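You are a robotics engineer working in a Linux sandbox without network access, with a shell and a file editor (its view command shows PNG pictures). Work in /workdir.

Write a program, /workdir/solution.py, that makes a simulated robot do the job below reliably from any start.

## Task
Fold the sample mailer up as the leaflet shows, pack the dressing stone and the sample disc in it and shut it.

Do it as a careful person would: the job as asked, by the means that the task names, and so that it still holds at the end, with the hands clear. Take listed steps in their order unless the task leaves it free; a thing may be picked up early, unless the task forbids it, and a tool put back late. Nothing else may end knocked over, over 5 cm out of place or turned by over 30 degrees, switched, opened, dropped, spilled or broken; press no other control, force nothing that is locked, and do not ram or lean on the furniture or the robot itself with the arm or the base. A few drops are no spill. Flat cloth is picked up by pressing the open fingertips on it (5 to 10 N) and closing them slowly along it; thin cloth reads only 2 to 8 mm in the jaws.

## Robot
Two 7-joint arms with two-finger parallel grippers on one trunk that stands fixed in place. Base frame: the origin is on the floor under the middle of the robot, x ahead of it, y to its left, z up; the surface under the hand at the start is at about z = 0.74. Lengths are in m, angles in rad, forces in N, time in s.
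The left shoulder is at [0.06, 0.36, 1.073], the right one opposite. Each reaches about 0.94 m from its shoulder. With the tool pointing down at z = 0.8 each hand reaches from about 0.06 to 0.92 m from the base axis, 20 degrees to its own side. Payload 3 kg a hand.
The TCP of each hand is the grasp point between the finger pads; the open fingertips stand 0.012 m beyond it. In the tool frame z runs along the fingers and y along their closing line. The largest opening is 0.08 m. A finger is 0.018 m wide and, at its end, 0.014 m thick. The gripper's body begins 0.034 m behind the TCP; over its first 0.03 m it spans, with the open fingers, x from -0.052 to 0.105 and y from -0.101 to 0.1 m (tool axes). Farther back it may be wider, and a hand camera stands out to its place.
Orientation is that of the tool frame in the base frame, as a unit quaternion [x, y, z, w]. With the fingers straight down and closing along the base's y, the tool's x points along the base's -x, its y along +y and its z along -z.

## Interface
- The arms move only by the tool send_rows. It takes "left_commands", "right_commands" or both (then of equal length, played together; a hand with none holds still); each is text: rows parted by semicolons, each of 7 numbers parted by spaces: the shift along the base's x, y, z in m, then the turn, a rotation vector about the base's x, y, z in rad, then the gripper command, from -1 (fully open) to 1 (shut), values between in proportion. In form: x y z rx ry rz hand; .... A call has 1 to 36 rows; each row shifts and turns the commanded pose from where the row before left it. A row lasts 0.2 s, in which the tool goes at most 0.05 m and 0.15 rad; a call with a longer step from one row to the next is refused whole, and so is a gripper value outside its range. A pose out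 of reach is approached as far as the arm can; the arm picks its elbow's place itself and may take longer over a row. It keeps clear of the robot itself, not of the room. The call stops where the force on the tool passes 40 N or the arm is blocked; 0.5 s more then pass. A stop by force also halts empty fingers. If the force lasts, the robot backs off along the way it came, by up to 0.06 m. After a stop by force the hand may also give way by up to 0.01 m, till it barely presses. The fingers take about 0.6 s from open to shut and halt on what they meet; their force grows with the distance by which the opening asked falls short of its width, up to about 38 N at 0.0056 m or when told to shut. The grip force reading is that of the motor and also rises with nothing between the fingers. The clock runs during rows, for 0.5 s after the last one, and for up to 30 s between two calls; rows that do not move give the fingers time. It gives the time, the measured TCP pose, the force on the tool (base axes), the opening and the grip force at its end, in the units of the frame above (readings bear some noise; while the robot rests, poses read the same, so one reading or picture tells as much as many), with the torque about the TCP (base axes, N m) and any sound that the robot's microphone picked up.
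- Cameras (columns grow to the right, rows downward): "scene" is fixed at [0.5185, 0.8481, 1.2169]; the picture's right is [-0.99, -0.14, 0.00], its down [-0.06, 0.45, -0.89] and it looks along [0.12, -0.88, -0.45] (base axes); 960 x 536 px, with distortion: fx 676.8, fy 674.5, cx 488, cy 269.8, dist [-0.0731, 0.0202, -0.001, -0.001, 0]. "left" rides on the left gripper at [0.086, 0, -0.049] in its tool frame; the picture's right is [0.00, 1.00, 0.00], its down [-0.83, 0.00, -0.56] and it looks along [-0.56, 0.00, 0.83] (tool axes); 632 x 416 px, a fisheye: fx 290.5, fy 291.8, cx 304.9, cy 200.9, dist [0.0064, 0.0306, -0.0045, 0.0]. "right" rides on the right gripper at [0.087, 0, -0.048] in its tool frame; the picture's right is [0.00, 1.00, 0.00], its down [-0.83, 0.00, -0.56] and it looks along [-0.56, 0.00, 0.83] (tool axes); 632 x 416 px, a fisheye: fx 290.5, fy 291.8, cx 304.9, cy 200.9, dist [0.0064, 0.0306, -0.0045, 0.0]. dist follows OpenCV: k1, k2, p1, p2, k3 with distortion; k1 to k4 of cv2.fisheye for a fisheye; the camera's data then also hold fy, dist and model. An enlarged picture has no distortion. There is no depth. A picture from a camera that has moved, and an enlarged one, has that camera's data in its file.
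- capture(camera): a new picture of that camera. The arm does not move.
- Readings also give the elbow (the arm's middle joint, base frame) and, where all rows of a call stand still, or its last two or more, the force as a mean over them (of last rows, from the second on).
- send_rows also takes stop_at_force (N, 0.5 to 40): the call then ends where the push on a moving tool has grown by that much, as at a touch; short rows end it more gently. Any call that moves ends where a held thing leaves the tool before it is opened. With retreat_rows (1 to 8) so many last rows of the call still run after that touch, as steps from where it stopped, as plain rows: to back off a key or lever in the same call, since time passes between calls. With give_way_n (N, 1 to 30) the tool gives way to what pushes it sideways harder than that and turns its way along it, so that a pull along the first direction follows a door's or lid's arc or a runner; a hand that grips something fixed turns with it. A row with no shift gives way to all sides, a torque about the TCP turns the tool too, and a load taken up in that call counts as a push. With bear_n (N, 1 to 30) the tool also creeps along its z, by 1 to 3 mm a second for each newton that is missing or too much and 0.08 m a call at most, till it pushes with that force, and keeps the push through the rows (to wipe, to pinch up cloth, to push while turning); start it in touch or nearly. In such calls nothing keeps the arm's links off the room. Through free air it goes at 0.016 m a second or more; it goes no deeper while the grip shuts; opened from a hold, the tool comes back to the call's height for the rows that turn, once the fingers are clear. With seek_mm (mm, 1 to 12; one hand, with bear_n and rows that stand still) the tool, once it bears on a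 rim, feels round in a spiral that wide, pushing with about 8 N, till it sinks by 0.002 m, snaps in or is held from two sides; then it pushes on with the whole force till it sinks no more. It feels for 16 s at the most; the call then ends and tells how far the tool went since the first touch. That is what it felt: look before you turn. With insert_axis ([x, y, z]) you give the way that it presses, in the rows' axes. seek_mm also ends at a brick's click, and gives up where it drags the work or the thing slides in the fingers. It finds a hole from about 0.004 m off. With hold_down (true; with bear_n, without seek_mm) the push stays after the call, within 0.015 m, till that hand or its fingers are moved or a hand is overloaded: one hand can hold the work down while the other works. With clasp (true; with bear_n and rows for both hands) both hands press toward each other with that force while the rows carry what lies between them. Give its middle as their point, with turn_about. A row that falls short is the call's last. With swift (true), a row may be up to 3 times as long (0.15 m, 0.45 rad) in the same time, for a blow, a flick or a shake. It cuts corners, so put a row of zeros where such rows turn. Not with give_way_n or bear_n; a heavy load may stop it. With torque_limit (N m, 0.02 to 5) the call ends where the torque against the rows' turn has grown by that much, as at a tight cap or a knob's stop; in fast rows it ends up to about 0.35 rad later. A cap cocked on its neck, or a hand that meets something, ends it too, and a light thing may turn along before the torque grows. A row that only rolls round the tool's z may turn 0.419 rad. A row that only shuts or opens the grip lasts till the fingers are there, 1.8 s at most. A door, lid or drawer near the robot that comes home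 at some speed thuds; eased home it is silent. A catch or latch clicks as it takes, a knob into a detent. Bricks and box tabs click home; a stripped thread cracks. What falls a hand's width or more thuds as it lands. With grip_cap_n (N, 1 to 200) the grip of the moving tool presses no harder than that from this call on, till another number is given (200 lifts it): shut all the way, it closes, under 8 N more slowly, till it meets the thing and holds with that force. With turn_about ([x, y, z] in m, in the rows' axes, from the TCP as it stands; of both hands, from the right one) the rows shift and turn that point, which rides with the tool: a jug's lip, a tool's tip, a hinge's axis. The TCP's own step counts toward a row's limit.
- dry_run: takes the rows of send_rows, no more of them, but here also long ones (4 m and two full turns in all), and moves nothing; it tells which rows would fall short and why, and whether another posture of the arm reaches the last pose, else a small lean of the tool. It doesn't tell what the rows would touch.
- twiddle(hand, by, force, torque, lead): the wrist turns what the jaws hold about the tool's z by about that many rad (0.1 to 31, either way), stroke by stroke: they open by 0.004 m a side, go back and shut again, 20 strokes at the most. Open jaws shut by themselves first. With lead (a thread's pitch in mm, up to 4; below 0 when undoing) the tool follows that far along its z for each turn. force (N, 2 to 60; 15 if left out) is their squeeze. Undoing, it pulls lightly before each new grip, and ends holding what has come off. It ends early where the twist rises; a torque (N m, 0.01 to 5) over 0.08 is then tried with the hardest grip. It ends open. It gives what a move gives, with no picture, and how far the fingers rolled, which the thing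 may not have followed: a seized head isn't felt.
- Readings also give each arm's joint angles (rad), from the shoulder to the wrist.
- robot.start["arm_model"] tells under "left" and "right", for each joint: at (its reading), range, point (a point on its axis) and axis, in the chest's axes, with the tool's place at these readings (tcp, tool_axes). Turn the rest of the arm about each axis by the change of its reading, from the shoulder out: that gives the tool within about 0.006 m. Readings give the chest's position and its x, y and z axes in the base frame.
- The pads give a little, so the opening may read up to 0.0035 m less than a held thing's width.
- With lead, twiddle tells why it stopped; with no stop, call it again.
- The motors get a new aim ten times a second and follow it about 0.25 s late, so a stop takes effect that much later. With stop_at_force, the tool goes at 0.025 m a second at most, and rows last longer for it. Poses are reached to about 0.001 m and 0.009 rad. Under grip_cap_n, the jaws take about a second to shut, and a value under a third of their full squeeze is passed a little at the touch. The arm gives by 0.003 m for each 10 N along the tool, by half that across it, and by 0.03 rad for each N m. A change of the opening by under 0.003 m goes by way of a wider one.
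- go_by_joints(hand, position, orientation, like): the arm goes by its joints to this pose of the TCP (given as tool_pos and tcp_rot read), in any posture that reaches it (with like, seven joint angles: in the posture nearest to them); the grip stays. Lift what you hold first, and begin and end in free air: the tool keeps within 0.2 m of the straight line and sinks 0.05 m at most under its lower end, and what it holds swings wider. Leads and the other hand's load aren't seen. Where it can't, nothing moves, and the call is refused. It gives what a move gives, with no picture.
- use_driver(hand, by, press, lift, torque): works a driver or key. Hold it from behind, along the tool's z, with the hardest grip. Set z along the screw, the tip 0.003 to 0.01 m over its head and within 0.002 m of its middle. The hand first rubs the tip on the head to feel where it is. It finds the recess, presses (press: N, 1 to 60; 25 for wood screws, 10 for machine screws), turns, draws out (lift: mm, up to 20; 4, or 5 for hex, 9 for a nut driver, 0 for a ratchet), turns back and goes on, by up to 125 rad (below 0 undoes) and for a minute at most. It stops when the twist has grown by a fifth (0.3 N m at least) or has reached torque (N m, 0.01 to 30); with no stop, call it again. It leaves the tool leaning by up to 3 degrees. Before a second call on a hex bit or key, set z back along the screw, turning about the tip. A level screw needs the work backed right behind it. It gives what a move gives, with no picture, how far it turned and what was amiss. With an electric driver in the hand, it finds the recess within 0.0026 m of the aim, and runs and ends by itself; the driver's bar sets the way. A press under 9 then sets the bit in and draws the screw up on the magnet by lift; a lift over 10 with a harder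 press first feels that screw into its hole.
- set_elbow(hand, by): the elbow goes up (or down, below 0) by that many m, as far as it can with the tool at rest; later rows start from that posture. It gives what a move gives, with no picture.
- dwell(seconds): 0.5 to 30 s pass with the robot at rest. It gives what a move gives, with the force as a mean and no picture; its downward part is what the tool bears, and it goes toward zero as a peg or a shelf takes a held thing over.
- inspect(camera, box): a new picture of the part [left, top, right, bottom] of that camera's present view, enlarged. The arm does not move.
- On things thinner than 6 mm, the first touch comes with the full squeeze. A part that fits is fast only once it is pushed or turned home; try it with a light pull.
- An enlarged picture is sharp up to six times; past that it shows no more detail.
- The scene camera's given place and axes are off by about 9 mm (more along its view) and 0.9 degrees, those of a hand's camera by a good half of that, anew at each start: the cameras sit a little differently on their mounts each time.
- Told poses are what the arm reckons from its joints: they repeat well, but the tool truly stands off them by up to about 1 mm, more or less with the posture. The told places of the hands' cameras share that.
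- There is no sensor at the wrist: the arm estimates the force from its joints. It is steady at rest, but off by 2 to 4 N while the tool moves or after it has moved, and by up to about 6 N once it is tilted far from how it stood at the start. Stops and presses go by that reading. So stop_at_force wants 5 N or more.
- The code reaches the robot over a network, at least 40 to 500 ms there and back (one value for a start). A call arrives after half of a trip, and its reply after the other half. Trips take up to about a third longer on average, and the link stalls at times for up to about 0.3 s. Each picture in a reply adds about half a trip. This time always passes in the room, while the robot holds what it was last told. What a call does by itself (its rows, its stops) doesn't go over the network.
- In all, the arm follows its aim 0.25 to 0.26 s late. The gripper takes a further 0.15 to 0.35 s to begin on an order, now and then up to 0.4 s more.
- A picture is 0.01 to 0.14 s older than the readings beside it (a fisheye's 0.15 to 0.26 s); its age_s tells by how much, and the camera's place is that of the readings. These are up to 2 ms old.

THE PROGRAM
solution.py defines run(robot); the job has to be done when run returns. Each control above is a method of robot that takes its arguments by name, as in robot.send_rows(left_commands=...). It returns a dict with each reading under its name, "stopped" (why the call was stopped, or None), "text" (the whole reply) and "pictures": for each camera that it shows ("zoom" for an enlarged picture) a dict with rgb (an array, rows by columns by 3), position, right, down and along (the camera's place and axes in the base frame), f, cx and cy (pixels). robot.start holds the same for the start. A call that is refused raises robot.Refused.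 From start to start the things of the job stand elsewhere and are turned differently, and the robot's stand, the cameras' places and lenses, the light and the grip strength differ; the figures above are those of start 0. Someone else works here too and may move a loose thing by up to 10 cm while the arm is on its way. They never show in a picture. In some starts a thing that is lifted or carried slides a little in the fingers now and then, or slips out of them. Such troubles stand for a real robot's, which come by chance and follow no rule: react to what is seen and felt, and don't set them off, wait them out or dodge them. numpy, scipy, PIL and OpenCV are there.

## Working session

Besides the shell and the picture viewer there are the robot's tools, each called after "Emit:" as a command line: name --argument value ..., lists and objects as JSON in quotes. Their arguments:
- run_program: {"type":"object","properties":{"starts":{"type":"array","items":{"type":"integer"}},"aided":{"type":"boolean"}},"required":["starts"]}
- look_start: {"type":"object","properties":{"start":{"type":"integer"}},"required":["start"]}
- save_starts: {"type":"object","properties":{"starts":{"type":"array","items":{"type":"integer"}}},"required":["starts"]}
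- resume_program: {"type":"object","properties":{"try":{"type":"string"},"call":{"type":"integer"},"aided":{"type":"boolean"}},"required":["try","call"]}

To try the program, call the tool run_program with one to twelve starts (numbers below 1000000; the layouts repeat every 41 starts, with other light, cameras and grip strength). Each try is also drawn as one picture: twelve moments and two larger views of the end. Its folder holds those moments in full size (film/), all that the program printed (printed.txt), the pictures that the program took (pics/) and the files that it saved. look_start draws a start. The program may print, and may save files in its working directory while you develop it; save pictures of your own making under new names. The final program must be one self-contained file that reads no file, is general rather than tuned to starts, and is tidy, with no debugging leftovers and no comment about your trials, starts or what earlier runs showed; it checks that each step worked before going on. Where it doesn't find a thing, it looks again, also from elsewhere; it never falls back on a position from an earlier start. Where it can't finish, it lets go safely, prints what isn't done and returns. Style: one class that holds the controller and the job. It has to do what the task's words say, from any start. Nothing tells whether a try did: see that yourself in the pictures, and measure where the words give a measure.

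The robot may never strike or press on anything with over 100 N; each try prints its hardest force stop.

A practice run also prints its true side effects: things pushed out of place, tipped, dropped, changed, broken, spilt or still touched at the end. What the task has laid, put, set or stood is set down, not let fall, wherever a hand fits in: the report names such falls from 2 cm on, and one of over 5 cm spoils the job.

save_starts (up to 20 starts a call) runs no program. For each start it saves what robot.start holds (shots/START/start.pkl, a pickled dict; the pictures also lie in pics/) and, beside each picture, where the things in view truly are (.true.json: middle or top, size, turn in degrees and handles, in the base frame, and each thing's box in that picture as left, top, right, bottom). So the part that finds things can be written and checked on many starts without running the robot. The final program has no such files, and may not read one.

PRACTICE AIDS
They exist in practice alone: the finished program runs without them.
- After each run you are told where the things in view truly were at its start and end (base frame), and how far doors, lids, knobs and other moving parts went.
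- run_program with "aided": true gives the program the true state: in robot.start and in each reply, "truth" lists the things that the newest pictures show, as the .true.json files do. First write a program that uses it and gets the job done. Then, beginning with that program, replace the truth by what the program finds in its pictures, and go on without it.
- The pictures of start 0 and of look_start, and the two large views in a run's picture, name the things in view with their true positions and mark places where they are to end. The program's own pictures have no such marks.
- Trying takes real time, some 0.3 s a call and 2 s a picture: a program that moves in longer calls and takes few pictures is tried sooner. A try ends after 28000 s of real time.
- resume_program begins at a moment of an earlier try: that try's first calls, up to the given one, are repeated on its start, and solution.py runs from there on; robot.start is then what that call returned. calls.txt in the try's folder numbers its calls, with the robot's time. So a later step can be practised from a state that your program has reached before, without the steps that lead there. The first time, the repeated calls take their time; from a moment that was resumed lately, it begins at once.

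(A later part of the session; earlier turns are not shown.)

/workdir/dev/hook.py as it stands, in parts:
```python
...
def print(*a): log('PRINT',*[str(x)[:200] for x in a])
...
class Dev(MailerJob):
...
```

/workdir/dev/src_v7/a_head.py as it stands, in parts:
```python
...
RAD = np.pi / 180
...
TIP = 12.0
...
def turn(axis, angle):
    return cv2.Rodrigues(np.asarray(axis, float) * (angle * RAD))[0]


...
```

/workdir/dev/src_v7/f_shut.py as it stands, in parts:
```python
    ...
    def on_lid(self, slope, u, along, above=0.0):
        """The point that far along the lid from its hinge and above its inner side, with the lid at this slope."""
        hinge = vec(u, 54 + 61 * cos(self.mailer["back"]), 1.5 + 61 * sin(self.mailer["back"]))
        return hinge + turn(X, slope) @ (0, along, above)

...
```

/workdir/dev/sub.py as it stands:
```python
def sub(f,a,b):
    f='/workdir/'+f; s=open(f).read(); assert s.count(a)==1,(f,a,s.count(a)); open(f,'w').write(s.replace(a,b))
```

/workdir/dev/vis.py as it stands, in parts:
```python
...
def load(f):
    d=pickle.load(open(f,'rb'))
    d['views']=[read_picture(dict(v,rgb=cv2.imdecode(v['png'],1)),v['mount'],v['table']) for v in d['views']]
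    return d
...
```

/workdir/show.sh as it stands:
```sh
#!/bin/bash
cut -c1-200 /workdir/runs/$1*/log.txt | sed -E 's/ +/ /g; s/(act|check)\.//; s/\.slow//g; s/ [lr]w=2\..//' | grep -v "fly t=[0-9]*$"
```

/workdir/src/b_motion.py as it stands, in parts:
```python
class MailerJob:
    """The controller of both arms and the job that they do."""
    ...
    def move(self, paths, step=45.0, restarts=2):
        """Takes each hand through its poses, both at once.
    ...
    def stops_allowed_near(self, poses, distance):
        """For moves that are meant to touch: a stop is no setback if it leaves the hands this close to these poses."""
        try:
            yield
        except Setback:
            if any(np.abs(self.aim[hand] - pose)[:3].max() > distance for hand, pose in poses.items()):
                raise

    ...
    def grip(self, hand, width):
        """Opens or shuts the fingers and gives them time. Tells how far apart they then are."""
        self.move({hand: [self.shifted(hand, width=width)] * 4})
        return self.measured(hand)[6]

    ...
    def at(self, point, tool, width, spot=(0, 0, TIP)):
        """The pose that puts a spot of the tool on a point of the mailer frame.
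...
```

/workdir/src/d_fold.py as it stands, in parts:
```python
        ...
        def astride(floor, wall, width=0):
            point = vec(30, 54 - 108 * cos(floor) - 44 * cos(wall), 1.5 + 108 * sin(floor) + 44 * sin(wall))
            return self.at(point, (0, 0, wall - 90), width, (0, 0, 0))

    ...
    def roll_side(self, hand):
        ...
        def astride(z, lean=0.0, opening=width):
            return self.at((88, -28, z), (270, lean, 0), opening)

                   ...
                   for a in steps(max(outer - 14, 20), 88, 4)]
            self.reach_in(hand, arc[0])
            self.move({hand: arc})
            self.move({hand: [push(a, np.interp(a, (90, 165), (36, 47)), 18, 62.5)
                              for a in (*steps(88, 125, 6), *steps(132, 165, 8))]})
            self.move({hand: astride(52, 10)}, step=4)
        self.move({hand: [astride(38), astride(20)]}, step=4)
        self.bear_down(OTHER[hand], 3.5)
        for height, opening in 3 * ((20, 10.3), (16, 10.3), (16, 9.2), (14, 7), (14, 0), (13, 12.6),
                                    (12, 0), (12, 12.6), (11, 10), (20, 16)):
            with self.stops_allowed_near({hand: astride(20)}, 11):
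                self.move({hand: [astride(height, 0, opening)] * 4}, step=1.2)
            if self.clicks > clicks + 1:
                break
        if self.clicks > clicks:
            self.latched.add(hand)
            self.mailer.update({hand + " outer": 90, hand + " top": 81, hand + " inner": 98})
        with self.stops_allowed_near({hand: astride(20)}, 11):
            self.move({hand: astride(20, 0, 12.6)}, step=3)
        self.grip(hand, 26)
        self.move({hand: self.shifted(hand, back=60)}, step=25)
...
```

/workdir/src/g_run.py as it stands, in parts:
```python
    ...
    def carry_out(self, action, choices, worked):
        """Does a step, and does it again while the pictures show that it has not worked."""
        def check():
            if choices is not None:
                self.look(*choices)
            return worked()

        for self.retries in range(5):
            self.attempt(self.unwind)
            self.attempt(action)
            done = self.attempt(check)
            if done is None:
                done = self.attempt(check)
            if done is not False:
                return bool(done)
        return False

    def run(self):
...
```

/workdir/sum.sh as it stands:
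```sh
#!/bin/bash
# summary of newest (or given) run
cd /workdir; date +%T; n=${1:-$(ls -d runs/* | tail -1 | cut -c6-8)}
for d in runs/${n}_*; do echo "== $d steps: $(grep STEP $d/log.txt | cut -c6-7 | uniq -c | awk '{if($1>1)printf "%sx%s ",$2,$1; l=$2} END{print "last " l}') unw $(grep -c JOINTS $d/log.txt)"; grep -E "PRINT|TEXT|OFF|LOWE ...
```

```bash
cd /workdir; ./sum.sh 088 | cut -c1-200; for r in runs/088*; do echo == $r; grep -E "^LOOK.*raise(left|right)" $r/log.txt | sed -E 's/ +/ /g' | cut -c1-130; sed -n '/STEP 10/,/STEP 14/p' $r/log.txt | grep -E "roll_side(.grip)? " | grep -oE "^#| [LR]t=[0-9]+| [LR]i=[0-9]+|click|w=(9|1.)\.[0-9]" | tr -d '\n'; echo; done
```

```text
05:15:12
== runs/088_start193 steps: 01x3 last 20 unw 2
PRINT Setback: the item slipped out of the fingers
#24 withdraw t=52 TEXT ['stopped in row 1 (right hand): the held thing left the tool; the commanded pose is now the measured one']
PRINT Setback: the item slipped out of the fingers
#38 withdraw t=72 TEXT ['stopped in row 1 (right hand): the held thing left the tool; the commanded pose is now the measured one']
PRINT The mailer is folded, packed and shut.
== runs/088_start202 steps: last 20 unw 2
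#267 act.roll_side t=656 Ri=108 Rt=71 Rfe=90 TEXT ['stopped in row 2 (right hand): the held thing left the tool; the commanded pose is now the measured one']
PRINT The mailer is folded, packed and shut.
== runs/088_start203 steps: last 20 unw 3
PRINT The mailer is folded, packed and shut.
== runs/088_start204 steps: 20x2 last 20 unw 3
#221 act.roll_side t=521 Lt=70 Li=110 TEXT ['stopped in row 4 (left hand): the held thing left the tool; the commanded pose is now the measured one']
#264 act.roll_side t=610 Rfe=90 Rt=70 Ri=109 TEXT ['stopped in row 4 (right hand): the held thing left the tool; the commanded pose is now the measured one']
PRINT The mailer is folded, packed and shut.
== runs/088_start205 steps: last 20 unw 3
PRINT The mailer is folded, packed and shut.
== runs/088_start206 steps: last 20 unw 2
PRINT The mailer is folded, packed and shut.
== runs/088_start193
LOOK19 10raiseleftside 0.007 #239 [566.4 -2.7 -89.6] d=[-1.7 -0.7] -0.3 back=78/84 lid=13/1 tuck=-9/0
LOOK21 12raiserightside 0.008 #287 [569. 1.6 -88.5] d=[ 1.4 -0.7] -0.0 back=85/85 lid=2/1 tuck=-2/0 Lt=81/88 Li=98/91
# Lt=3# Lt=68 Li=11# Lt=90# Lt=94 Li=53# Lt=69 Li=107w=11.9#w=12.2#w=11.5#w=10.4# Lt=70 Li=110w=9.0# Lt=89 Li=91clickclick#### Rt=3# Ri=11 Rt=68# Rt=93# Ri=50 Rt=99# Ri=98 Rt=73w=15.1# Ri=107 Rt=69w=12.2#w=11.2# Ri=110w=10.1# Ri=103 Rt=77w=9.4# Ri=93 Rt=88clickclick###
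== runs/088_start202
LOOK15 10raiseleftside 0.009 #212 [567. -5.2 -87.5] d=[-4.5 -4.7] -2.4 front=85/90 back=82/84 lid=6/1 tuck=3/0
LOOK17 12raiserightside 0.008 #257 [562.9 -0.2 -88.3] d=[0.6 0.7] 0.0 back=85/85 lid=2/1 tuck=-3/0
## Lt=69 Li=11# Lt=90# Lt=94 Li=54# Lt=69 Li=109# Lt=83 Li=98w=9.0clickclick##### Rt=3# Ri=11 Rt=69# Rt=92# Ri=55 Rt=95# Ri=108 Rt=71# Ri=100 Rt=79# Ri=98 Rt=81clickclick###
== runs/088_start203
LOOK15 10raiseleftside 0.006 #212 [563.3 1.8 -90. ] d=[-1.2 0.8] -0.3 back=81/84 lid=6/1 tuck=-3/0
LOOK17 12raiserightside 0.007 #258 [565.4 3.5 -89.4] d=[0.1 0.3] -0.1 tuck=-4/0 Lt=81/85 Li=98/94
# Lt=3# Lt=66 Li=10# Lt=90# Lt=94 Li=54# Lt=70 Li=105w=12.9#w=12.7#w=12.7# Lt=76w=9.2# Li=103w=9.2# Lt=86 Li=94clickclick##### Rt=67 Ri=11# Rt=93# Rt=96 Ri=54# Rt=79 Ri=89w=17.9#w=17.6# Rt=77 Ri=91w=17.5#w=17.4# Rt=69 Ri=110w=10.4##w=9.8# Rt=75 Ri=104# Rt=89 Ri=91w=11.2clickclick###
== runs/088_start204
LOOK15 10raiseleftside 0.007 #211 [532. 2.3 -88.8] d=[-1.3 -0.8] -0.9 back=82/85 lid=5/1
LOOK17 12raiserightside 0.008 #254 [533.8 4.7 -88.8] d=[ 0.7 -0.9] -0.1 tuck=-3/0
# Lt=3# Lt=68 Li=11# Lt=91# Lt=96 Li=53# Lt=70 Li=110w=9.2# Lt=78 Li=101# Lt=81 Li=98clickclick##### Rt=68 Ri=11# Rt=92# Rt=98 Ri=51# Rt=70 Ri=109w=14.3###w=10.7# Rt=74 Ri=106w=9.4#w=9.2# Rt=90 Ri=91clickclick###
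== runs/088_start205
LOOK15 10raiseleftside 0.006 #212 [562.1 -0.1 -89.3] d=[-0.6 -0.4] -0.2 back=82/85 lid=7/1 tuck=-4/0
LOOK17 12raiserightside 0.008 #256 [562. 2.4 -89.6] d=[2.1 0. ] 0.0
## Li=10 Lt=69# Lt=93# Li=51 Lt=97# Li=106 Lt=69w=12.2#w=12.1#w=12.1# Li=100 Lt=80w=9.4clickclick#### Rt=3# Ri=11 Rt=67# Rt=92# Ri=50 Rt=98# Ri=106 Rt=69w=12.4#w=12.2# Ri=109w=10.9# Ri=100 Rt=80w=9.4clickclick###
== runs/088_start206
LOOK15 10raiseleftside 0.006 #212 [561. -5. -90.3] d=[-1.4 -0.1] -0.3 back=77/84 lid=14/1 tuck=-8/0
LOOK17 12raiserightside 0.007 #258 [560.4 -0.4 -89.2] d=[2.1 1.2] -0.1 back=81/85 lid=10/1 tuck=-5/0
# Lt=3# Lt=68 Li=10# Lt=91# Lt=96 Li=52# Lt=71 Li=101w=14.2#w=13.8# Lt=69 Li=108w=11.0# Lt=80 Li=100w=9.4clickclick#### Rt=3# Rt=68 Ri=11# Rt=94 Ri=9# Rt=99 Ri=52# Rt=71 Ri=102w=14.1# Ri=103w=13.4# Rt=69 Ri=108w=11.0# Rt=80 Ri=100w=9.4clickclick# Rt=82 Ri=97##
```

```bash
cd /workdir && python3 - <<'E'
exec(open('dev/sub.py').read())
sub('src/d_fold.py','''        for height, opening in 3 * ((20, 10.3), (16, 10.3), (16, 9.2), (14, 7), (14, 0), (13, 12.6),
                                    (12, 0), (12, 12.6), (11, 10), (20, 16)):
            with self.stops_allowed_near({hand: astride(20)}, 11):
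                self.move({hand: [astride(height, 0, opening)] * 4}, step=1.2)
''','''        for height in (15, 13, 12, 20, 16, 14, 12, 20, 15, 12, 11, 20, 14, 12):
            with self.stops_allowed_near({hand: astride(20)}, 11):
                self.grip(hand, 0)
                self.grip(hand, 12.6)
                self.move({hand: astride(height, 0, 12.6)}, step=1.2)
''')
E
sed -n '/STEP 19/,$p' runs/088_start204/log.txt | grep -v "fly t=[0-9]*$" | sed -E 's/ +/ /g; s/(act|check)\.//' | cut -c1-150; ./seg.sh 088_start193 01 02 150; cat src/f_shut.py src/e_items.py
```

```text
STEP 19raiselid #388
#389 raise_lid.release t=869 d=[-0.5 -0.6] -0.2 lw=2.7
#390 raise_lid.release.let_go.grip t=872 d=[-0.5 -0.7] -0.3
#391 raise_lid.release.let_go t=873 d=[-0.5 -0.7] -0.3
LOOK29 19raiselid 0.010 #395 [538.4 4.1 -89. ] d=[ 0.1 -0.5] 0.1 Rt=81/88 Ri=98/91
#398 raise_lid.press_rim.press_on.land t=886 d=[ 0.1 -0.4] 0.1
#399 raise_lid.press_rim.press_on.bear_down t=888 d=[ 0.1 -0.4] 0.1 |l e=[0.2 0.4 6.8] F=[-1 -7 15]
#401 raise_lid t=893 Lo=90 d=[ 0.1 -0.2] -0.0 |l e=[-0.4 0.9 5.7] F=[-1 -5 14]
#402 raise_lid t=900 lid=63 d=[ 0.7 -0.8] -0.6 |l e=[-0.3 1.2 5.6] F=[-1 -3 11]
#404 raise_lid t=908 lid=18 back=91 d=[ 0.5 -0.7] -0.6 |l e=[-0.4 1.2 5.6] F=[-2 -3 12]
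LOOK30 19raiselid 0.013 #410 [538.1 5.7 -89.3] d=[ 2.5 -0.6] -0.3 Rt=81/88 Ri=98/91
STEP 20shutlid #410
#411 tuck_in.press_rim.press_on.bear_down t=918 d=[ 2.6 -0.6] -0.4 |l e=[-0.5 1.3 6.9] F=[-1 -3 16]
#413 tuck_in.reach_in t=921 d=[ 2.6 -0.6] -0.4 |l e=[-0.7 1.4 6.9] F=[-1 -3 17]
#414 tuck_in.follow t=930 tuck=107 lid=65 d=[ 2.7 -0.2] -0.2 |l e=[-0.8 1.7 6.7] F=[-2 -3 18] rw=53.4
#415 tuck_in.release t=931 d=[ 2.8 -0.2] -0.2 rw=53.4
#416 tuck_in.release t=933 d=[ 2.9 -0.5] -0.4
#417 tuck_in.follow t=938 tuck=104 lid=82 d=[ 1.9 -2.6] 0.6 tilt2 |r e=[-1.4 0.6 7.6] F=[ 3 -3 15] rw=56.1
#419 tuck_in t=953 tuck=101 lid=76 d=[ 2.8 -1.6] 0.3
LOOK31 20shutlid 0.011 #423 [537. 2.6 -89. ] d=[-0.4 -0.5] -0.0 lid=76/76 tuck=93/101 Rt=81/88 Ri=98/91
STEP 20shutlid #427
#430 tuck_in.press_rim.press_on.land t=970 tuck=98 lid=80 d=[0.2 0.1] -0.3
#431 tuck_in.press_rim.press_on.bear_down t=972 d=[0.3 0.1] -0.3 |l e=[-0.6 0.4 5.8] F=[-4 -3 13]
#433 tuck_in.reach_in t=976 d=[0.4 0.1] -0.3 |l e=[-0.6 0.5 5.7] F=[-3 -4 13]
#434 tuck_in.release t=978 d=[0.3 0.2] -0.4
#435 tuck_in.release t=979 d=[0.3 0.1] -0.3
#436 tuck_in.follow t=984 tuck=90 lid=90 d=[0.2 0.1] -0.3
#438 tuck_in t=998 d=[0.2 0.2] -0.3
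LOOK33 20shutlid 0.011 #442 [537.3 1.9 -88.9] d=[-0.3 -0.2] 0.1 lid=82/90 Rt=81/88 Ri=98/91
PRINT The mailer is folded, packed and shut.
STEP 01putitemsaside #16
SPOT stone True [ 825. -354. 43.] ([0.824, -0.355, 0.748], -138.0)
#21 pick t=48 d=[ 0.2 -0. ] -0.0
#22 pick.grip t=50 d=[ 0.2 -0. ] -0.0 rw=31.7
#23 pick t=51 d=[ 0.2 -0. ] -0.0 rw=2.9
#24 withdraw t=52 d=[ 0.2 -0. ] -0.0 TEXT ['stopped in row 1 (right hand): the held thing left the tool; the commanded pose is now the measured one']
#25 withdraw t=53 d=[ 0.2 -0. ] -0.0
#26 withdraw t=55 d=[ 0.2 -0. ] -0.0
LOOK3 01putitemsaside 0.004 #30 [ 655.3 -153.1 127.8] d=[0.6 0.1] -0.0
STEP 01putitemsaside #30
SPOT stone True [ 825. -355. 44.] ([0.825, -0.355, 0.748], -137.0)
#35 pick t=68 d=[ 0.7 -0.1] -0.0
#36 pick.grip t=70 d=[ 0.7 -0.1] -0.0 rw=31.7
#37 pick t=70 d=[ 0.7 -0.1] -0.0 rw=2.9
#38 withdraw t=72 d=[ 0.7 -0.1] -0.0 TEXT ['stopped in row 1 (right hand): the held thing left the tool; the commanded pose is now the measured one']
#39 withdraw t=72 d=[ 0.7 -0.1] -0.0
LOOK5 01putitemsaside 0.004 #43 [ 655.3 -152.9 127.8] d=[0.4 0.2] -0.0 tuck=3/-0
STEP 01putitemsaside #43
SPOT stone True [ 826. -355. 44.] ([0.825, -0.355, 0.748], -136.0)
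#48 pick t=85 d=[0.5 0. ] -0.0
#49 pick.grip t=87 d=[0.5 0. ] -0.0 rw=31.7
#50 pick t=88 d=[0.5 0. ] -0.0 rw=31.7
#51 set_down t=90 d=[0.5 0.2] 0.0 rw=31.7
#52 set_down t=91 d=[0.5 0.2] 0.0 rw=31.7
#53 set_down.drop_off.grip t=93 d=[0.5 0.2] 0.0
#54 set_down.drop_off t=94 d=[0.5 0.2] 0.0
SPOT disc True [667. 232. 0.] ([0.666, 0.231, 0.748], -96.0)
#59 pick t=102 d=[0.4 0.2] -0.0
#60 pick.grip t=104 d=[0.4 0.2] -0.0 lw=54.4
#61 pick t=104 d=[0.4 0.2] -0.0 lw=54.4
#62 set_down t=107 d=[0.5 0.2] -0.0 lw=54.4
#63 set_down t=108 d=[0.5 0.2] -0.0 lw=54.4
#64 set_down.drop_off.grip t=110 d=[0.5 0.2] -0.0
#65 set_down.drop_off t=111 d=[0.5 0.2] -0.0
LOOK8 01putitemsaside 0.004 #69 [ 655.3 -153. 127.8] d=[0.5 0.1] -0.0 tuck=4/-0
STEP 02layblankacross #69
    # ------------------------------------------------------------------ the lid

    def lid_slope(self):
        """0 with the lid laid back level, 90 with it upright, 180 with it shut."""
        return self.mailer["back"] + self.mailer["lid"]

    def on_lid(self, slope, u, along, above=0.0):
        """The point that far along the lid from its hinge and above its inner side, with the lid at this slope."""
        hinge = vec(u, 54 + 61 * cos(self.mailer["back"]), 1.5 + 61 * sin(self.mailer["back"]))
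        return hinge + turn(X, slope) @ (0, along, above)

    def open_lid(self):
        """Takes the lid by its tuck flap and lays it back, which creases the flap too."""
        def astride(slope, bend, width=0):
            point = self.on_lid(slope, 35, 104.6 + 32 * cos(bend), 32 * sin(bend))
            return self.at(point, (0, 0, 90 - slope - bend), width, (0, 0, 0))

        self.hold_for("right")
        slope, bend = self.lid_slope(), self.mailer["tuck"]
        self.reach_in("right", astride(slope, bend, 64), back=50)
        self.pinch("right")
        self.mailer["back"] = 83
        self.move({"right": [astride(slope, a) for a in steps(bend, max(bend, 25), 4)]
                   + [astride(a, np.interp(a, (-22, slope), (112, max(bend, 25)))) for a in steps(slope, -22, 5)]})
        self.wait(6)
        self.move({"right": [astride(a, np.interp(a, (-22, 14), (112, 68))) for a in steps(-22, 14, 7)]})
        self.let_go("right")
        self.mailer.update(back=85, lid=-64, tuck=64)

    def fold_wing(self, hand):
        """Bends a wing of the laid-back lid up, then presses it far past square, so that it stays about square."""
        def astride(angle, width=0):
            tool = tool_angles(turn(X, slope) @ tool_axes(270, 90 - angle, 0))
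            return self.at(self.on_lid(slope, 82 + 36 * cos(angle), 66, 36 * sin(angle)), tool, width, (0, 0, 0))

        def push(angle):
            angles = {"back": 83, "lid": np.interp(angle, (95, 145), (slope, -34)) - 83, "right wing": angle}
            return self.behind("right wing", (122, 188), angles, (270, np.interp(angle, (50, 100), (42, 25)), 0))

        self.hold_for(hand)
        slope, start = self.lid_slope(), max(self.mailer[hand + " wing"], 26)
        self.reach_in(hand, astride(start, 66), 150, 45)
        self.pinch(hand)
        self.move({hand: [astride(a) for a in (*steps(start, 105, 7), *steps(98, 60, 7))]})
        self.grip(hand, OPEN)
        self.move({hand: [push(a) for a in (*steps(55, 100, 9), *steps(105, 147 if start < 70 else 156, 4))]}, step=12)
        self.wait(5)
        self.move({hand: [push(a) for a in steps(140, 72, 8)]})
        self.move({hand: self.shifted(hand, (0, 0, 20), back=45)}, step=25)

    def press_rim(self):
        self.side = 1
        self.press_on("left", "rim", self.at((-92.5, -25, 62.5), (180, -50, 0), 0, (8.5, 0, TIP)), 7)

    def raise_lid(self):
        """Swings the lid over the box till its wings are inside."""
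        def push(slope, u=None):
            depth, lean = blend([(45, 73, 58), (90, 66, 55)], slope)
            return self.against(self.on_lid(slope, (u or depth) + 5, 84, -1.5), turn(X, slope) @ -Z, (0, lean, 0), 1, 0)

        self.release(*HANDS)
        self.look()
        self.press_rim()
        start = self.lid_slope() - 8
        self.fly({"right": push(start, 110)})
        self.move({"right": push(start)}, step=12)
        self.move({"right": [push(a) for a in steps(start, 156, 5)]})
        self.wait(4)
        self.move({"right": [push(a) for a in steps(150, 102, 7)] + [push(102, 130)]}, step=20)
        self.mailer.update(back=90, lid=18)

    def tuck_in(self):
        """Straddles the ridge between lid and tuck flap, steers the flap into the box and presses the lid shut."""
        width = 52

        def astride(slope, bend, down):
            _, beyond, above = turn(X, bend) @ (0, down, -1.5)
            roll = slope - 180 + np.arcsin((above + 1.5) / width) / RAD
            return self.at(self.on_lid(slope, 0, 104.6 + beyond, above), (0, 0, -roll), width, (0, width / 2, TIP))

        def follow(stages):
            self.move({"right": [astride(*stage) for first, last in zip(stages, stages[1:])
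                                 for stage in np.linspace(first, last, 7)[1:]]})

        self.press_rim()
        slope, bend = self.lid_slope(), self.mailer["tuck"]
        bending = [(slope - 5, bend, 41), (max(slope, 120), bend, 41), (max(slope, 130), 88, 42)]
        shutting = [(158, 106, 26), (165, 98, 14), (173, 92, 4), (180, 90, -1.5), (181.7, 90, -1.5)]
        if slope < 155:
            self.reach_in("right", astride(*bending[0]), back=40)
            for bend in (113.5, 116, 119):
                follow(bending + [(139, bend - 2, 42), (149, bend, 41), (154, bend, 39), shutting[0]])
                if self.give("right")[2] < 5:
                    break
                bending = [shutting[0], (149, 106, 38)]
            else:
                raise Setback("the tuck flap caught on the rim")
        else:
            shutting = [(slope - 3, 90, -1.5), (slope / 2 + 90, 90, -1.5), *shutting[-2:]]
            self.reach_in("right", astride(*shutting[0]), back=30)
        self.release("left")
        follow(shutting)
        self.wait(12)
        self.move({"right": raised(self.aim["right"], 15)}, step=3)
        self.mailer.update(lid=90, tuck=90)

    def lid_shut(self):
        """Looks across the box from low down on both sides, where a lid that is ajar stands out against the table."""
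        if self.lid_slope() > 150:
            views = self.view_from(dict.fromkeys(HANDS, self.in_base((0, 0, 60))), 90, 17, 300)
            self.mailer = fit_mailer(views, self.mailer, [LID_AJAR])
        return self.lid_slope() > 176

    # ------------------------------------------------------------------ the stone and the disc

    def over_item(self, name, place, heading):
        """The pose that grips an item lying at this place, with the camera about on this side.

        For an item that lies far off, the camera comes to the near side and the wrist leans back.
        """
        inward = SHOULDER[ITEM_HAND[name]][:2] - place[:2]
        bearing = np.arctan2(inward[1], inward[0]) / RAD
        lean = np.interp(np.linalg.norm(inward), (775, 810, 838, 858), (0, 10, 20, 29))
        heading = bearing if lean else heading
        heading = wrap(place[2], heading, 180) if name == "stone" else heading
        pitch, roll = lean * cos(bearing - heading), np.clip(lean * sin(bearing - heading), -8, 8)
        pitch = min(pitch + abs(lean * sin(bearing - heading) - roll), 29)
        return vec(*place[:2], TIP + 5 + abs(roll) / 3, wrap(heading, 90 * OUTWARD[ITEM_HAND[name]]),
                   *(turn(Z, heading) @ (pitch, roll, 0))[:2], 60 - abs(roll) if name == "stone" else OPEN)

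    def pick(self, name):
        """Looks at an item from just above it, grips it and lifts it off the table."""
        hand = ITEM_HAND[name]
        for _ in range(4):
            expected = self.over_item(name, self.items[name], 125 * OUTWARD[hand])
            self.fly({hand: within_reach(hand, raised(expected, 50))})
            if not self.spot(name, self.pictures([hand]), expected):
                self.search(name)
                continue
            grasp = self.over_item(name, self.items[name], expected[3])
            if np.abs(grasp - expected)[:4].max() < 10:
                break
        else:
            raise Setback(f"the {name} was not where it had been seen")
        self.move({hand: [raised(grasp, height) for height in (35, 22, 16, 11, 7, 3, 0)]})
        if self.grip(hand, 0) < 12:
            raise Setback(f"the fingers missed the {name}")
        self.carried = name
        self.move({hand: raised(self.aim[hand], 15)}, step=8)

    def drop_off(self):
        hand = ITEM_HAND[self.carried]
        self.carried = None
        self.grip(hand, self.measured(hand)[6] + 5.5)
        self.move({hand: raised(self.aim[hand], 70)}, step=15)

    def set_down(self, place):
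        """Takes the carried item to a place on the table."""
        hand = ITEM_HAND[self.carried]
        if self.measured(hand)[6] < 12:
            self.carried = None
            raise Setback("the item slipped out of the fingers")
        self.move({hand: np.r_[place[:2], self.aim[hand][2:]]}, step=25)
        self.move({hand: np.r_[place[:2], TIP + 6, self.aim[hand][3:]]}, step=6)
        self.items[self.carried][:2] = place[:2]
        self.drop_off()

    def parking(self, name, spare=0.0):
        """The place nearest to an item that is clear of the work."""
        stages = [{**self.mailer, "x": x, "y": y, "yaw": yaw} for x, y, yaw in self.plan_slide()[0][::4]]
        swept = np.vstack([rims(stage)[0][::3, :2] for stage in stages])
        outward = MAP[..., 1] * OUTWARD[ITEM_HAND[name]]
        places = MAP[(self.room > 50 + spare) & (outward > 435 + spare) & (outward < 640 - spare)
                     & (MAP[..., 0] < 700 - spare)][:, :2]
        for place in places[np.argsort(np.linalg.norm(places - self.items[name][:2], axis=1))]:
            if np.linalg.norm(swept - place, axis=1).min() > 80 + spare:
                return place
        raise Setback(f"there is no room for the {name} beside the work")

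    def parked(self, name):
        return name in self.items and np.linalg.norm(self.parking(name) - self.items[name][:2]) < 2 * CELL

    def park(self):
        """Puts the items aside, out of the way of the folding."""
        for name, hand in ITEM_HAND.items():
            if name not in self.items:
                self.search(name)
            if not self.parked(name):
                self.rest(OTHER[hand])
                self.pick(name)
                self.set_down(self.parking(name, 20))

    def pack(self, name):
        """Lays an item in the box, clear of where the wings and the tuck flap go."""
        hand = ITEM_HAND[name]
        gap = np.linalg.norm(rims(self.mailer)[0][:, :2] - self.items[name][:2], axis=1).min()
        if gap < 115:
            self.drag(OTHER[hand], self.in_base((OUTWARD[hand] * (135 - gap), 0, 0))[:2], -90)
            self.look()
        if name == "stone":
            self.hold_for(hand)
            goal = self.at((27.5, 1.5, 20.5), (41, 0, 0), 0)
        else:
            self.release(*HANDS)
            self.look()
            self.rest(OTHER[hand])
            self.side = 1
            goal = self.at((-27, 21.5, 21.5), (270, 0, 0), 0)
        self.pick(name)
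        beside = np.r_[goal[0], goal[1] + 185 * OUTWARD[hand], self.aim[hand][2], goal[3:]]
        self.move({hand: [beside, np.r_[beside[:2], goal[2] + 60, goal[3:]], raised(goal, 60)]}, step=30)
        self.move({hand: goal}, step=7)
        self.drop_off()

    def packed(self, name):
        """Looks for the item in the box, and then on the table."""
        middle = self.in_base((0, 0, 20))
        if not self.spot(name, self.view_from({ITEM_HAND[name]: middle}, 100, 72, 290), middle, base=3):
            self.search(name)
        self.rest(ITEM_HAND[name])
        return (np.abs(self.in_mailer(self.items[name])) < (80, 50)).all()
```

```bash
cd /workdir && for r in runs/08[68]*; do echo -n "$r "; grep -A2 "^LOOK.*15packstone" $r/log.txt | sed -E 's/ +/ /g' | grep -oE "#[0-9]+ \[.*d=\[[^]]*\] [-0-9.]+|SPOT.*" | tr '\n' ' ' | cut -c1-150; done; python3 - <<'E'
import pickle,glob
d=pickle.load(open(sorted(glob.glob('/workdir/runs/088_start204/L*_17*.pkl'))[0],'rb'))
print(d['T']['stone'], d['truth']['x'],d['truth']['y'],d['truth']['yaw'])
E
ls runs/088_start204/S*_20.pkl
```

```text
runs/086_start187 #321 [446.9 -0.2 -90.5] d=[0.5 1.1] 0.5 SPOT stone True [446.9 -28.2 -50. ] ([0.448, -0.026, 0.752], -50.0) 
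runs/086_start190 #320 [563.8 -0.5 -91.3] d=[ 0.3 -0. ] 0.3 SPOT stone True [563.8 -27.5 -51. ] ([0.563, -0.026, 0.752], 129.0) 
runs/086_start193 #354 [568.6 -0.5 -91.2] d=[ 2.6 -0.3] 0.5 SPOT stone True [570.6 -28.5 -50. ] ([0.57, -0.028, 0.752], -50.0) 
runs/086_start196 #327 [567.1 1.5 -89.7] d=[ 1.1 -0.5] 0.6 SPOT stone True [567.1 -26.5 -48. ] ([0.567, -0.025, 0.752], -48.0) 
runs/086_start200 #315 [552. 0.1 -91.3] d=[1.6 0.5] 0.5 SPOT stone True [552. -26.9 -50. ] ([0.552, -0.025, 0.752], 129.0) 
runs/086_start201 #321 [565.3 -2.2 -89.9] d=[ 1.8 -0.4] 0.1 SPOT stone True [566.3 -29.2 -48. ] ([0.565, -0.028, 0.752], 131.0) 
runs/088_start193 #347 [569.5 2.7 -89. ] d=[ 2.6 -0.3] 0.3 SPOT stone True [571.5 -25.3 -48. ] ([0.571, -0.024, 0.752], -48.0) 
runs/088_start202 #310 [564.4 -0.6 -88.6] d=[1.8 0.6] 0.4 SPOT stone True [564.4 -27.6 -48. ] ([0.565, -0.026, 0.752], -48.0) 
runs/088_start203 #319 [566. 5.2 -89.9] d=[2.1 0.1] 0.5 SPOT stone True [565. -21.8 -49. ] ([0.566, -0.02, 0.752], -49.0) 
runs/088_start204 #313 [535.9 5.7 -89.3] d=[ 1.5 -0.6] 0.4 SPOT stone True [535.9 -21.3 -48. ] ([0.536, -0.02, 0.752], -48.0) 
runs/088_start205 #312 [562.5 4.2 -89.8] d=[3.7 0.6] 0.4 SPOT stone True [563.5 -22.8 -49. ] ([0.564, -0.023, 0.752], 131.0) 
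runs/088_start206 #316 [561. -0.1 -89.7] d=[2.5 1. ] 0.3 SPOT stone True [562. -28.1 -48. ] ([0.563, -0.028, 0.752], -49.0) 
{'name': 'dressing stone', 'centre': [0.537, -0.02, 0.751], 'size': [0.1, 0.032, 0.017], 'yaw': -48.0, 'tilt': 0, 'foot_top_z': [0.743, 0.76]} 536.9332268984592 3.5882886359582424 -89.38969976635939
runs/088_start204/S410_20.pkl
runs/088_start204/S427_20.pkl
```

```bash
cd /workdir && python3 - <<'E'
exec(open('dev/sub.py').read())
sub('src/f_shut.py','''        """Straddles the ridge between lid and tuck flap, steers the flap into the box and presses the lid shut."""
        width = 52

        def astride(slope, bend, down):
            _, beyond, above = turn(X, bend) @ (0, down, -1.5)
            roll = slope - 180 + np.arcsin((above + 1.5) / width) / RAD
            return self.at(self.on_lid(slope, 0, 104.6 + beyond, above), (0, 0, -roll), width, (0, width / 2, TIP))

        def follow(stages):
            self.move({"right": [astride(*stage) for first, last in zip(stages, stages[1:])
''','''        """Straddles the ridge between lid and tuck flap, steers the flap into the box and presses the lid shut.

        Once inside, the flap is given slack, so that it springs against the front wall and slides past the stone.
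        """
        width = 52

        def astride(slope, bend, down, slack=0):
            _, beyond, above = turn(X, bend) @ (0, down, -1.5)
            roll = slope - 180 + np.arcsin((above + 1.5) / width) / RAD
            return self.at(self.on_lid(slope, 0, 104.6 + beyond, above), (0, 0, -roll),
                           width + slack, (0, (width - slack) / 2, TIP))

        def follow(stages, slack=0):
            self.move({"right": [astride(*stage, slack) for first, last in zip(stages, stages[1:])
''')
sub('src/f_shut.py','''        follow(shutting)
''','''        follow(shutting, 5)
''')
E
./mk.sh runs/088_start204/S410_20.pkl <<'E'
def slow(s,paths,step=45.,restarts=2):
    p=np.array(paths.get('right',[]),float).reshape(-1,7)
    if len(paths)==1 and len(p)==24:
        for i in range(0,len(p),6): MailerJob.move(s,{'right':p[i:i+6]},step,restarts)
    else: MailerJob.move(s,paths,step,restarts)
Dev.move=slow
j.limit=2; j.run()
E
```

```text
(no output)
```

Emit:
resume_program --try "088_start204" --call 410 --aided true

```text
start 204: the program ran to its end; ended at 967 s after 21 calls; force stops 0; side effects: none; picture: runs/089_start204/film.png
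truly, at the start (base frame, m): sample mailer middle [0.489, -0.029, 0.741], turned -35.0 degrees; dressing stone middle [0.553, -0.291, 0.748], turned -105.0 degrees; sample mailer inside top [0.491, -0.026, 0.743], turned -35.0 degrees; sample disc middle [0.574, 0.265, 0.748], turned -22.0 degrees; sample mailer left lid wing middle [0.5, 0.168, 0.741], turned to 0.0 degrees (shut 90.0, open 0.0); sample mailer tuck flap middle [0.63, 0.173, 0.741], turned to -0.0 degrees (shut 90.0, open 0.0); sample mailer lid middle [0.585, 0.108, 0.741], turned to -0.0 degrees (shut 90.0, open 0.0); sample mailer left back ear middle [0.443, 0.104, 0.741], turned to 0.0 degrees (shut 90.0, open 0.0); sample mailer back wall middle [0.538, 0.04, 0.741], turned to -0.0 degrees (shut 90.0, open 0.0); sample mailer left outer wall middle [0.387, 0.042, 0.741], turned to -0.0 degrees (shut 90.0, open 0.0); sample mailer left wall top middle [0.36, 0.061, 0.741], turned to -0.0 degrees (shut 90.0, open 0.0); sample mailer left inner wall middle [0.332, 0.08, 0.741], turned to -0.0 degrees (shut 90.0, open 0.0); sample mailer right lid wing middle [0.671, 0.049, 0.741], turned to 0.0 degrees (shut 90.0, open 0.0); sample mailer right front ear middle [0.535, -0.162, 0.741], turned to -0.0 degrees (shut 90.0, open 0.0); sample mailer right wall top middle [0.619, -0.119, 0.741], turned to 0.0 degrees (shut 90.0, open 0.0); sample mailer right inner wall middle [0.646, -0.138, 0.741], turned to 0.0 degrees (shut 90.0, open 0.0)
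truly, at the end (base frame, m): sample mailer left wall top middle [0.535, 0.093, 0.803], turned to 81.5 degrees (shut 90.0, open 0.0); sample mailer right wall top middle [0.536, -0.087, 0.803], turned to 88.2 degrees (shut 90.0, open 0.0); sample mailer left outer wall middle [0.535, 0.097, 0.772], turned to 89.6 degrees (shut 90.0, open 0.0); sample mailer right outer wall middle [0.536, -0.091, 0.772], turned to 89.5 degrees (shut 90.0, open 0.0); sample mailer left inner wall middle [0.535, 0.089, 0.774], turned to 97.7 degrees (shut 90.0, open 0.0); sample mailer right lid wing middle [0.536, -0.077, 0.78], turned to 94.8 degrees (shut 90.0, open 0.0); sample mailer right inner wall middle [0.536, -0.083, 0.773], turned to 91.1 degrees (shut 90.0, open 0.0); sample mailer lid middle [0.536, 0.003, 0.802], turned to 89.4 degrees (shut 90.0, open 0.0); sample mailer tuck flap middle [0.484, 0.003, 0.775], turned to 90.3 degrees (shut 90.0, open 0.0); sample mailer front wall middle [0.481, 0.003, 0.772], turned to 89.2 degrees (shut 90.0, open 0.0); sample mailer back wall middle [0.589, 0.003, 0.772], turned to 91.1 degrees (shut 90.0, open 0.0)
truly, parts that move: sample mailer left lid wing turns from 90 (shut) to 0 (open) degrees: 0 at the start, -0.1 to 161.3 on the way, 94.5 at the end; sample mailer tuck flap turns from 90 (shut) to 0 (open) degrees: -0 at the start, -2.1 to 111.4 on the way, 90.3 at the end; sample mailer lid turns from 90 (shut) to 0 (open) degrees: -0 at the start, -109.2 to 89.4 on the way, 89.4 at the end; sample mailer left back ear turns from 90 (shut) to 0 (open) degrees: 0 at the start, -33.5 to 161.3 on the way, 89.6 at the end; sample mailer back wall turns from 90 (shut) to 0 (open) degrees: -0 at the start, -0 to 149.5 on the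 way, 91.1 at the end; sample mailer left outer wall turns from 90 (shut) to 0 (open) degrees: -0 at the start, -0.4 to 90.6 on the way, 89.6 at the end; sample mailer left wall top turns from 90 (shut) to 0 (open) degrees: -0 at the start, -0.2 to 96 on the way, 81.5 at the end; sample mailer left inner wall turns from 90 (shut) to 0 (open) degrees: -0 at the start, -0.1 to 110.5 on the way, 97.7 at the end
```

```bash
cd /workdir && ./show.sh 089 | cut -c1-150; grep -h "tuck_in.follow" runs/08[68]*/log.txt | sed -E 's/ +/ /g; s/\|l e=[^|]*F=[^]]*\]//' | cut -c25-130
```

```text
STEP 20shutlid #0
#1 tuck_in.press_rim.press_on.bear_down t=918 Lw=94 tuck=64 lid=18 Lbe=90 back=91 Lo=90 Lt=82 Li=98 Rw=95 Rfe=90 Rt=88 Ri=91 Ro=90 front=90 Rbe=90 Lfe
#2 tuck_in.reach_in.fly t=920 d=[ 2.6 -0.6] -0.4 |l e=[-0.7 1.4 6.9] F=[-1 -3 16]
#3 tuck_in.reach_in t=921 d=[ 2.6 -0.6] -0.4 |l e=[-0.6 1.5 6.9] F=[-1 -2 17]
#4 tuck_in.follow t=930 tuck=108 lid=64 d=[ 2.7 -1. ] -0.6 |l e=[-0.6 1.6 6.9] F=[-3 -3 18] rw=53.4
#5 tuck_in.release t=931 d=[ 2.7 -1. ] -0.6 rw=53.4
#6 tuck_in.release t=933 d=[ 2.7 -1.2] -0.7 rw=53.4
#7 tuck_in.follow t=935 tuck=103 lid=72 d=[ 2.7 -2.7] -0.5
#8 tuck_in.follow t=937 tuck=98 lid=80 d=[ 2.7 -2.7] -0.5
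#9 tuck_in.follow t=938 tuck=92 lid=88 d=[ 2.7 -2.7] -0.5
#10 tuck_in.follow t=940 tuck=90 lid=89 d=[ 2.7 -2.5] -0.5
#12 tuck_in t=955 d=[ 2.7 -2.5] -0.5
#13 look.view_from.fly t=958 d=[ 2.7 -2.6] -0.5
LOOK1 20shutlid 0.010 #16 [536.1 2.7 -89.9] d=[-0.3 -0.5] 0.2 lid=83/89 Rt=81/88 Ri=98/91
#17 lid_shut.view_from.fly t=962 d=[-0.3 -0.4] 0.2
#21 rest.fly t=967 d=[-1.6 -0.3] -0.2
PRINT The mailer is folded, packed and shut.
t=890 tuck=106 lid=64 Lw=99 d=[-0.5 0.7] 0.2 
t=898 tuck=90 lid=90 d=[-0.6 1.5] 0.1
t=923 Lw=102 lid=64 tuck=106 d=[-0.1 -0.2] 0.2 
t=931 lid=89 tuck=90 d=[-0.3 -0.1] 0.2
t=931 lid=65 tuck=106 d=[3.5 0.6] 0.0 
t=939 lid=90 tuck=90 d=[3.1 1.3] 0.0
t=906 lid=64 tuck=106 d=[1.9 0.5] 0.2 
t=914 lid=89 tuck=90 d=[2. 0.6] 0.1
t=900 tuck=106 lid=64 Lw=103 d=[2.2 0.7] 0.3  |r e=[-0.6 0.6 2.8] F=[1 0 8]
t=908 tuck=90 lid=90 d=[2.3 0.1] 0.4
t=940 Lw=97 tuck=106 lid=64 d=[1.9 0.2] 0.0 
t=948 tuck=90 lid=90 d=[1.9 0.5] -0.1
t=925 lid=64 tuck=106 d=[3.3 0.7] -0.1 
t=933 lid=90 tuck=90 d=[3.2 1. ] -0.1
t=978 lid=64 tuck=106 Lw=101 d=[2.4 1.4] 0.3 
t=987 lid=89 tuck=90 d=[2.3 1.2] 0.2
t=1070 tuck=106 Lw=100 lid=63 d=[1.1 0.6] 0.1 
t=1079 tuck=90 lid=90 d=[1. 0.9] -0.0
t=930 tuck=107 lid=65 d=[ 2.7 -0.2] -0.2  rw=53.4
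t=938 tuck=104 lid=82 d=[ 1.9 -2.6] 0.6 tilt2 |r e=[-1.4 0.6 7.6] F=[ 3 -3 15] rw=56.1
t=984 tuck=90 lid=90 d=[0.2 0.1] -0.3
t=998 lid=64 tuck=106 d=[3.2 1.1] 0.1 
t=1007 lid=89 tuck=90 d=[3.2 0.9] 0.0 |r e=[-0.1 0.5 1.7] F=[3 1 6]
t=896 tuck=105 lid=65 Lw=100 Li=99 d=[3.4 1.8] -0.0 
t=904 tuck=90 lid=89 d=[3.4 1.4] 0.1 |r e=[0.7 0.6 1.7] F=[1 2 8]
```

```bash
cd /workdir && python3 - <<'E'
exec(open('dev/sub.py').read())
sub('src/g_run.py','for self.retries in range(5):','for self.retries in range(6):')
E
./final.sh; rm -rf dev/src_v8; cp -r src dev/src_v8; cp solution.py dev/solution_090.py; awk 'length>120' solution.py; python3 -m pyflakes solution.py 2>&1 | head; diff dev/solution_078.py solution.py | grep -c '^[<>]'
```

```text
1348 solution.py
python3.13: No module named pyflakes
88
```

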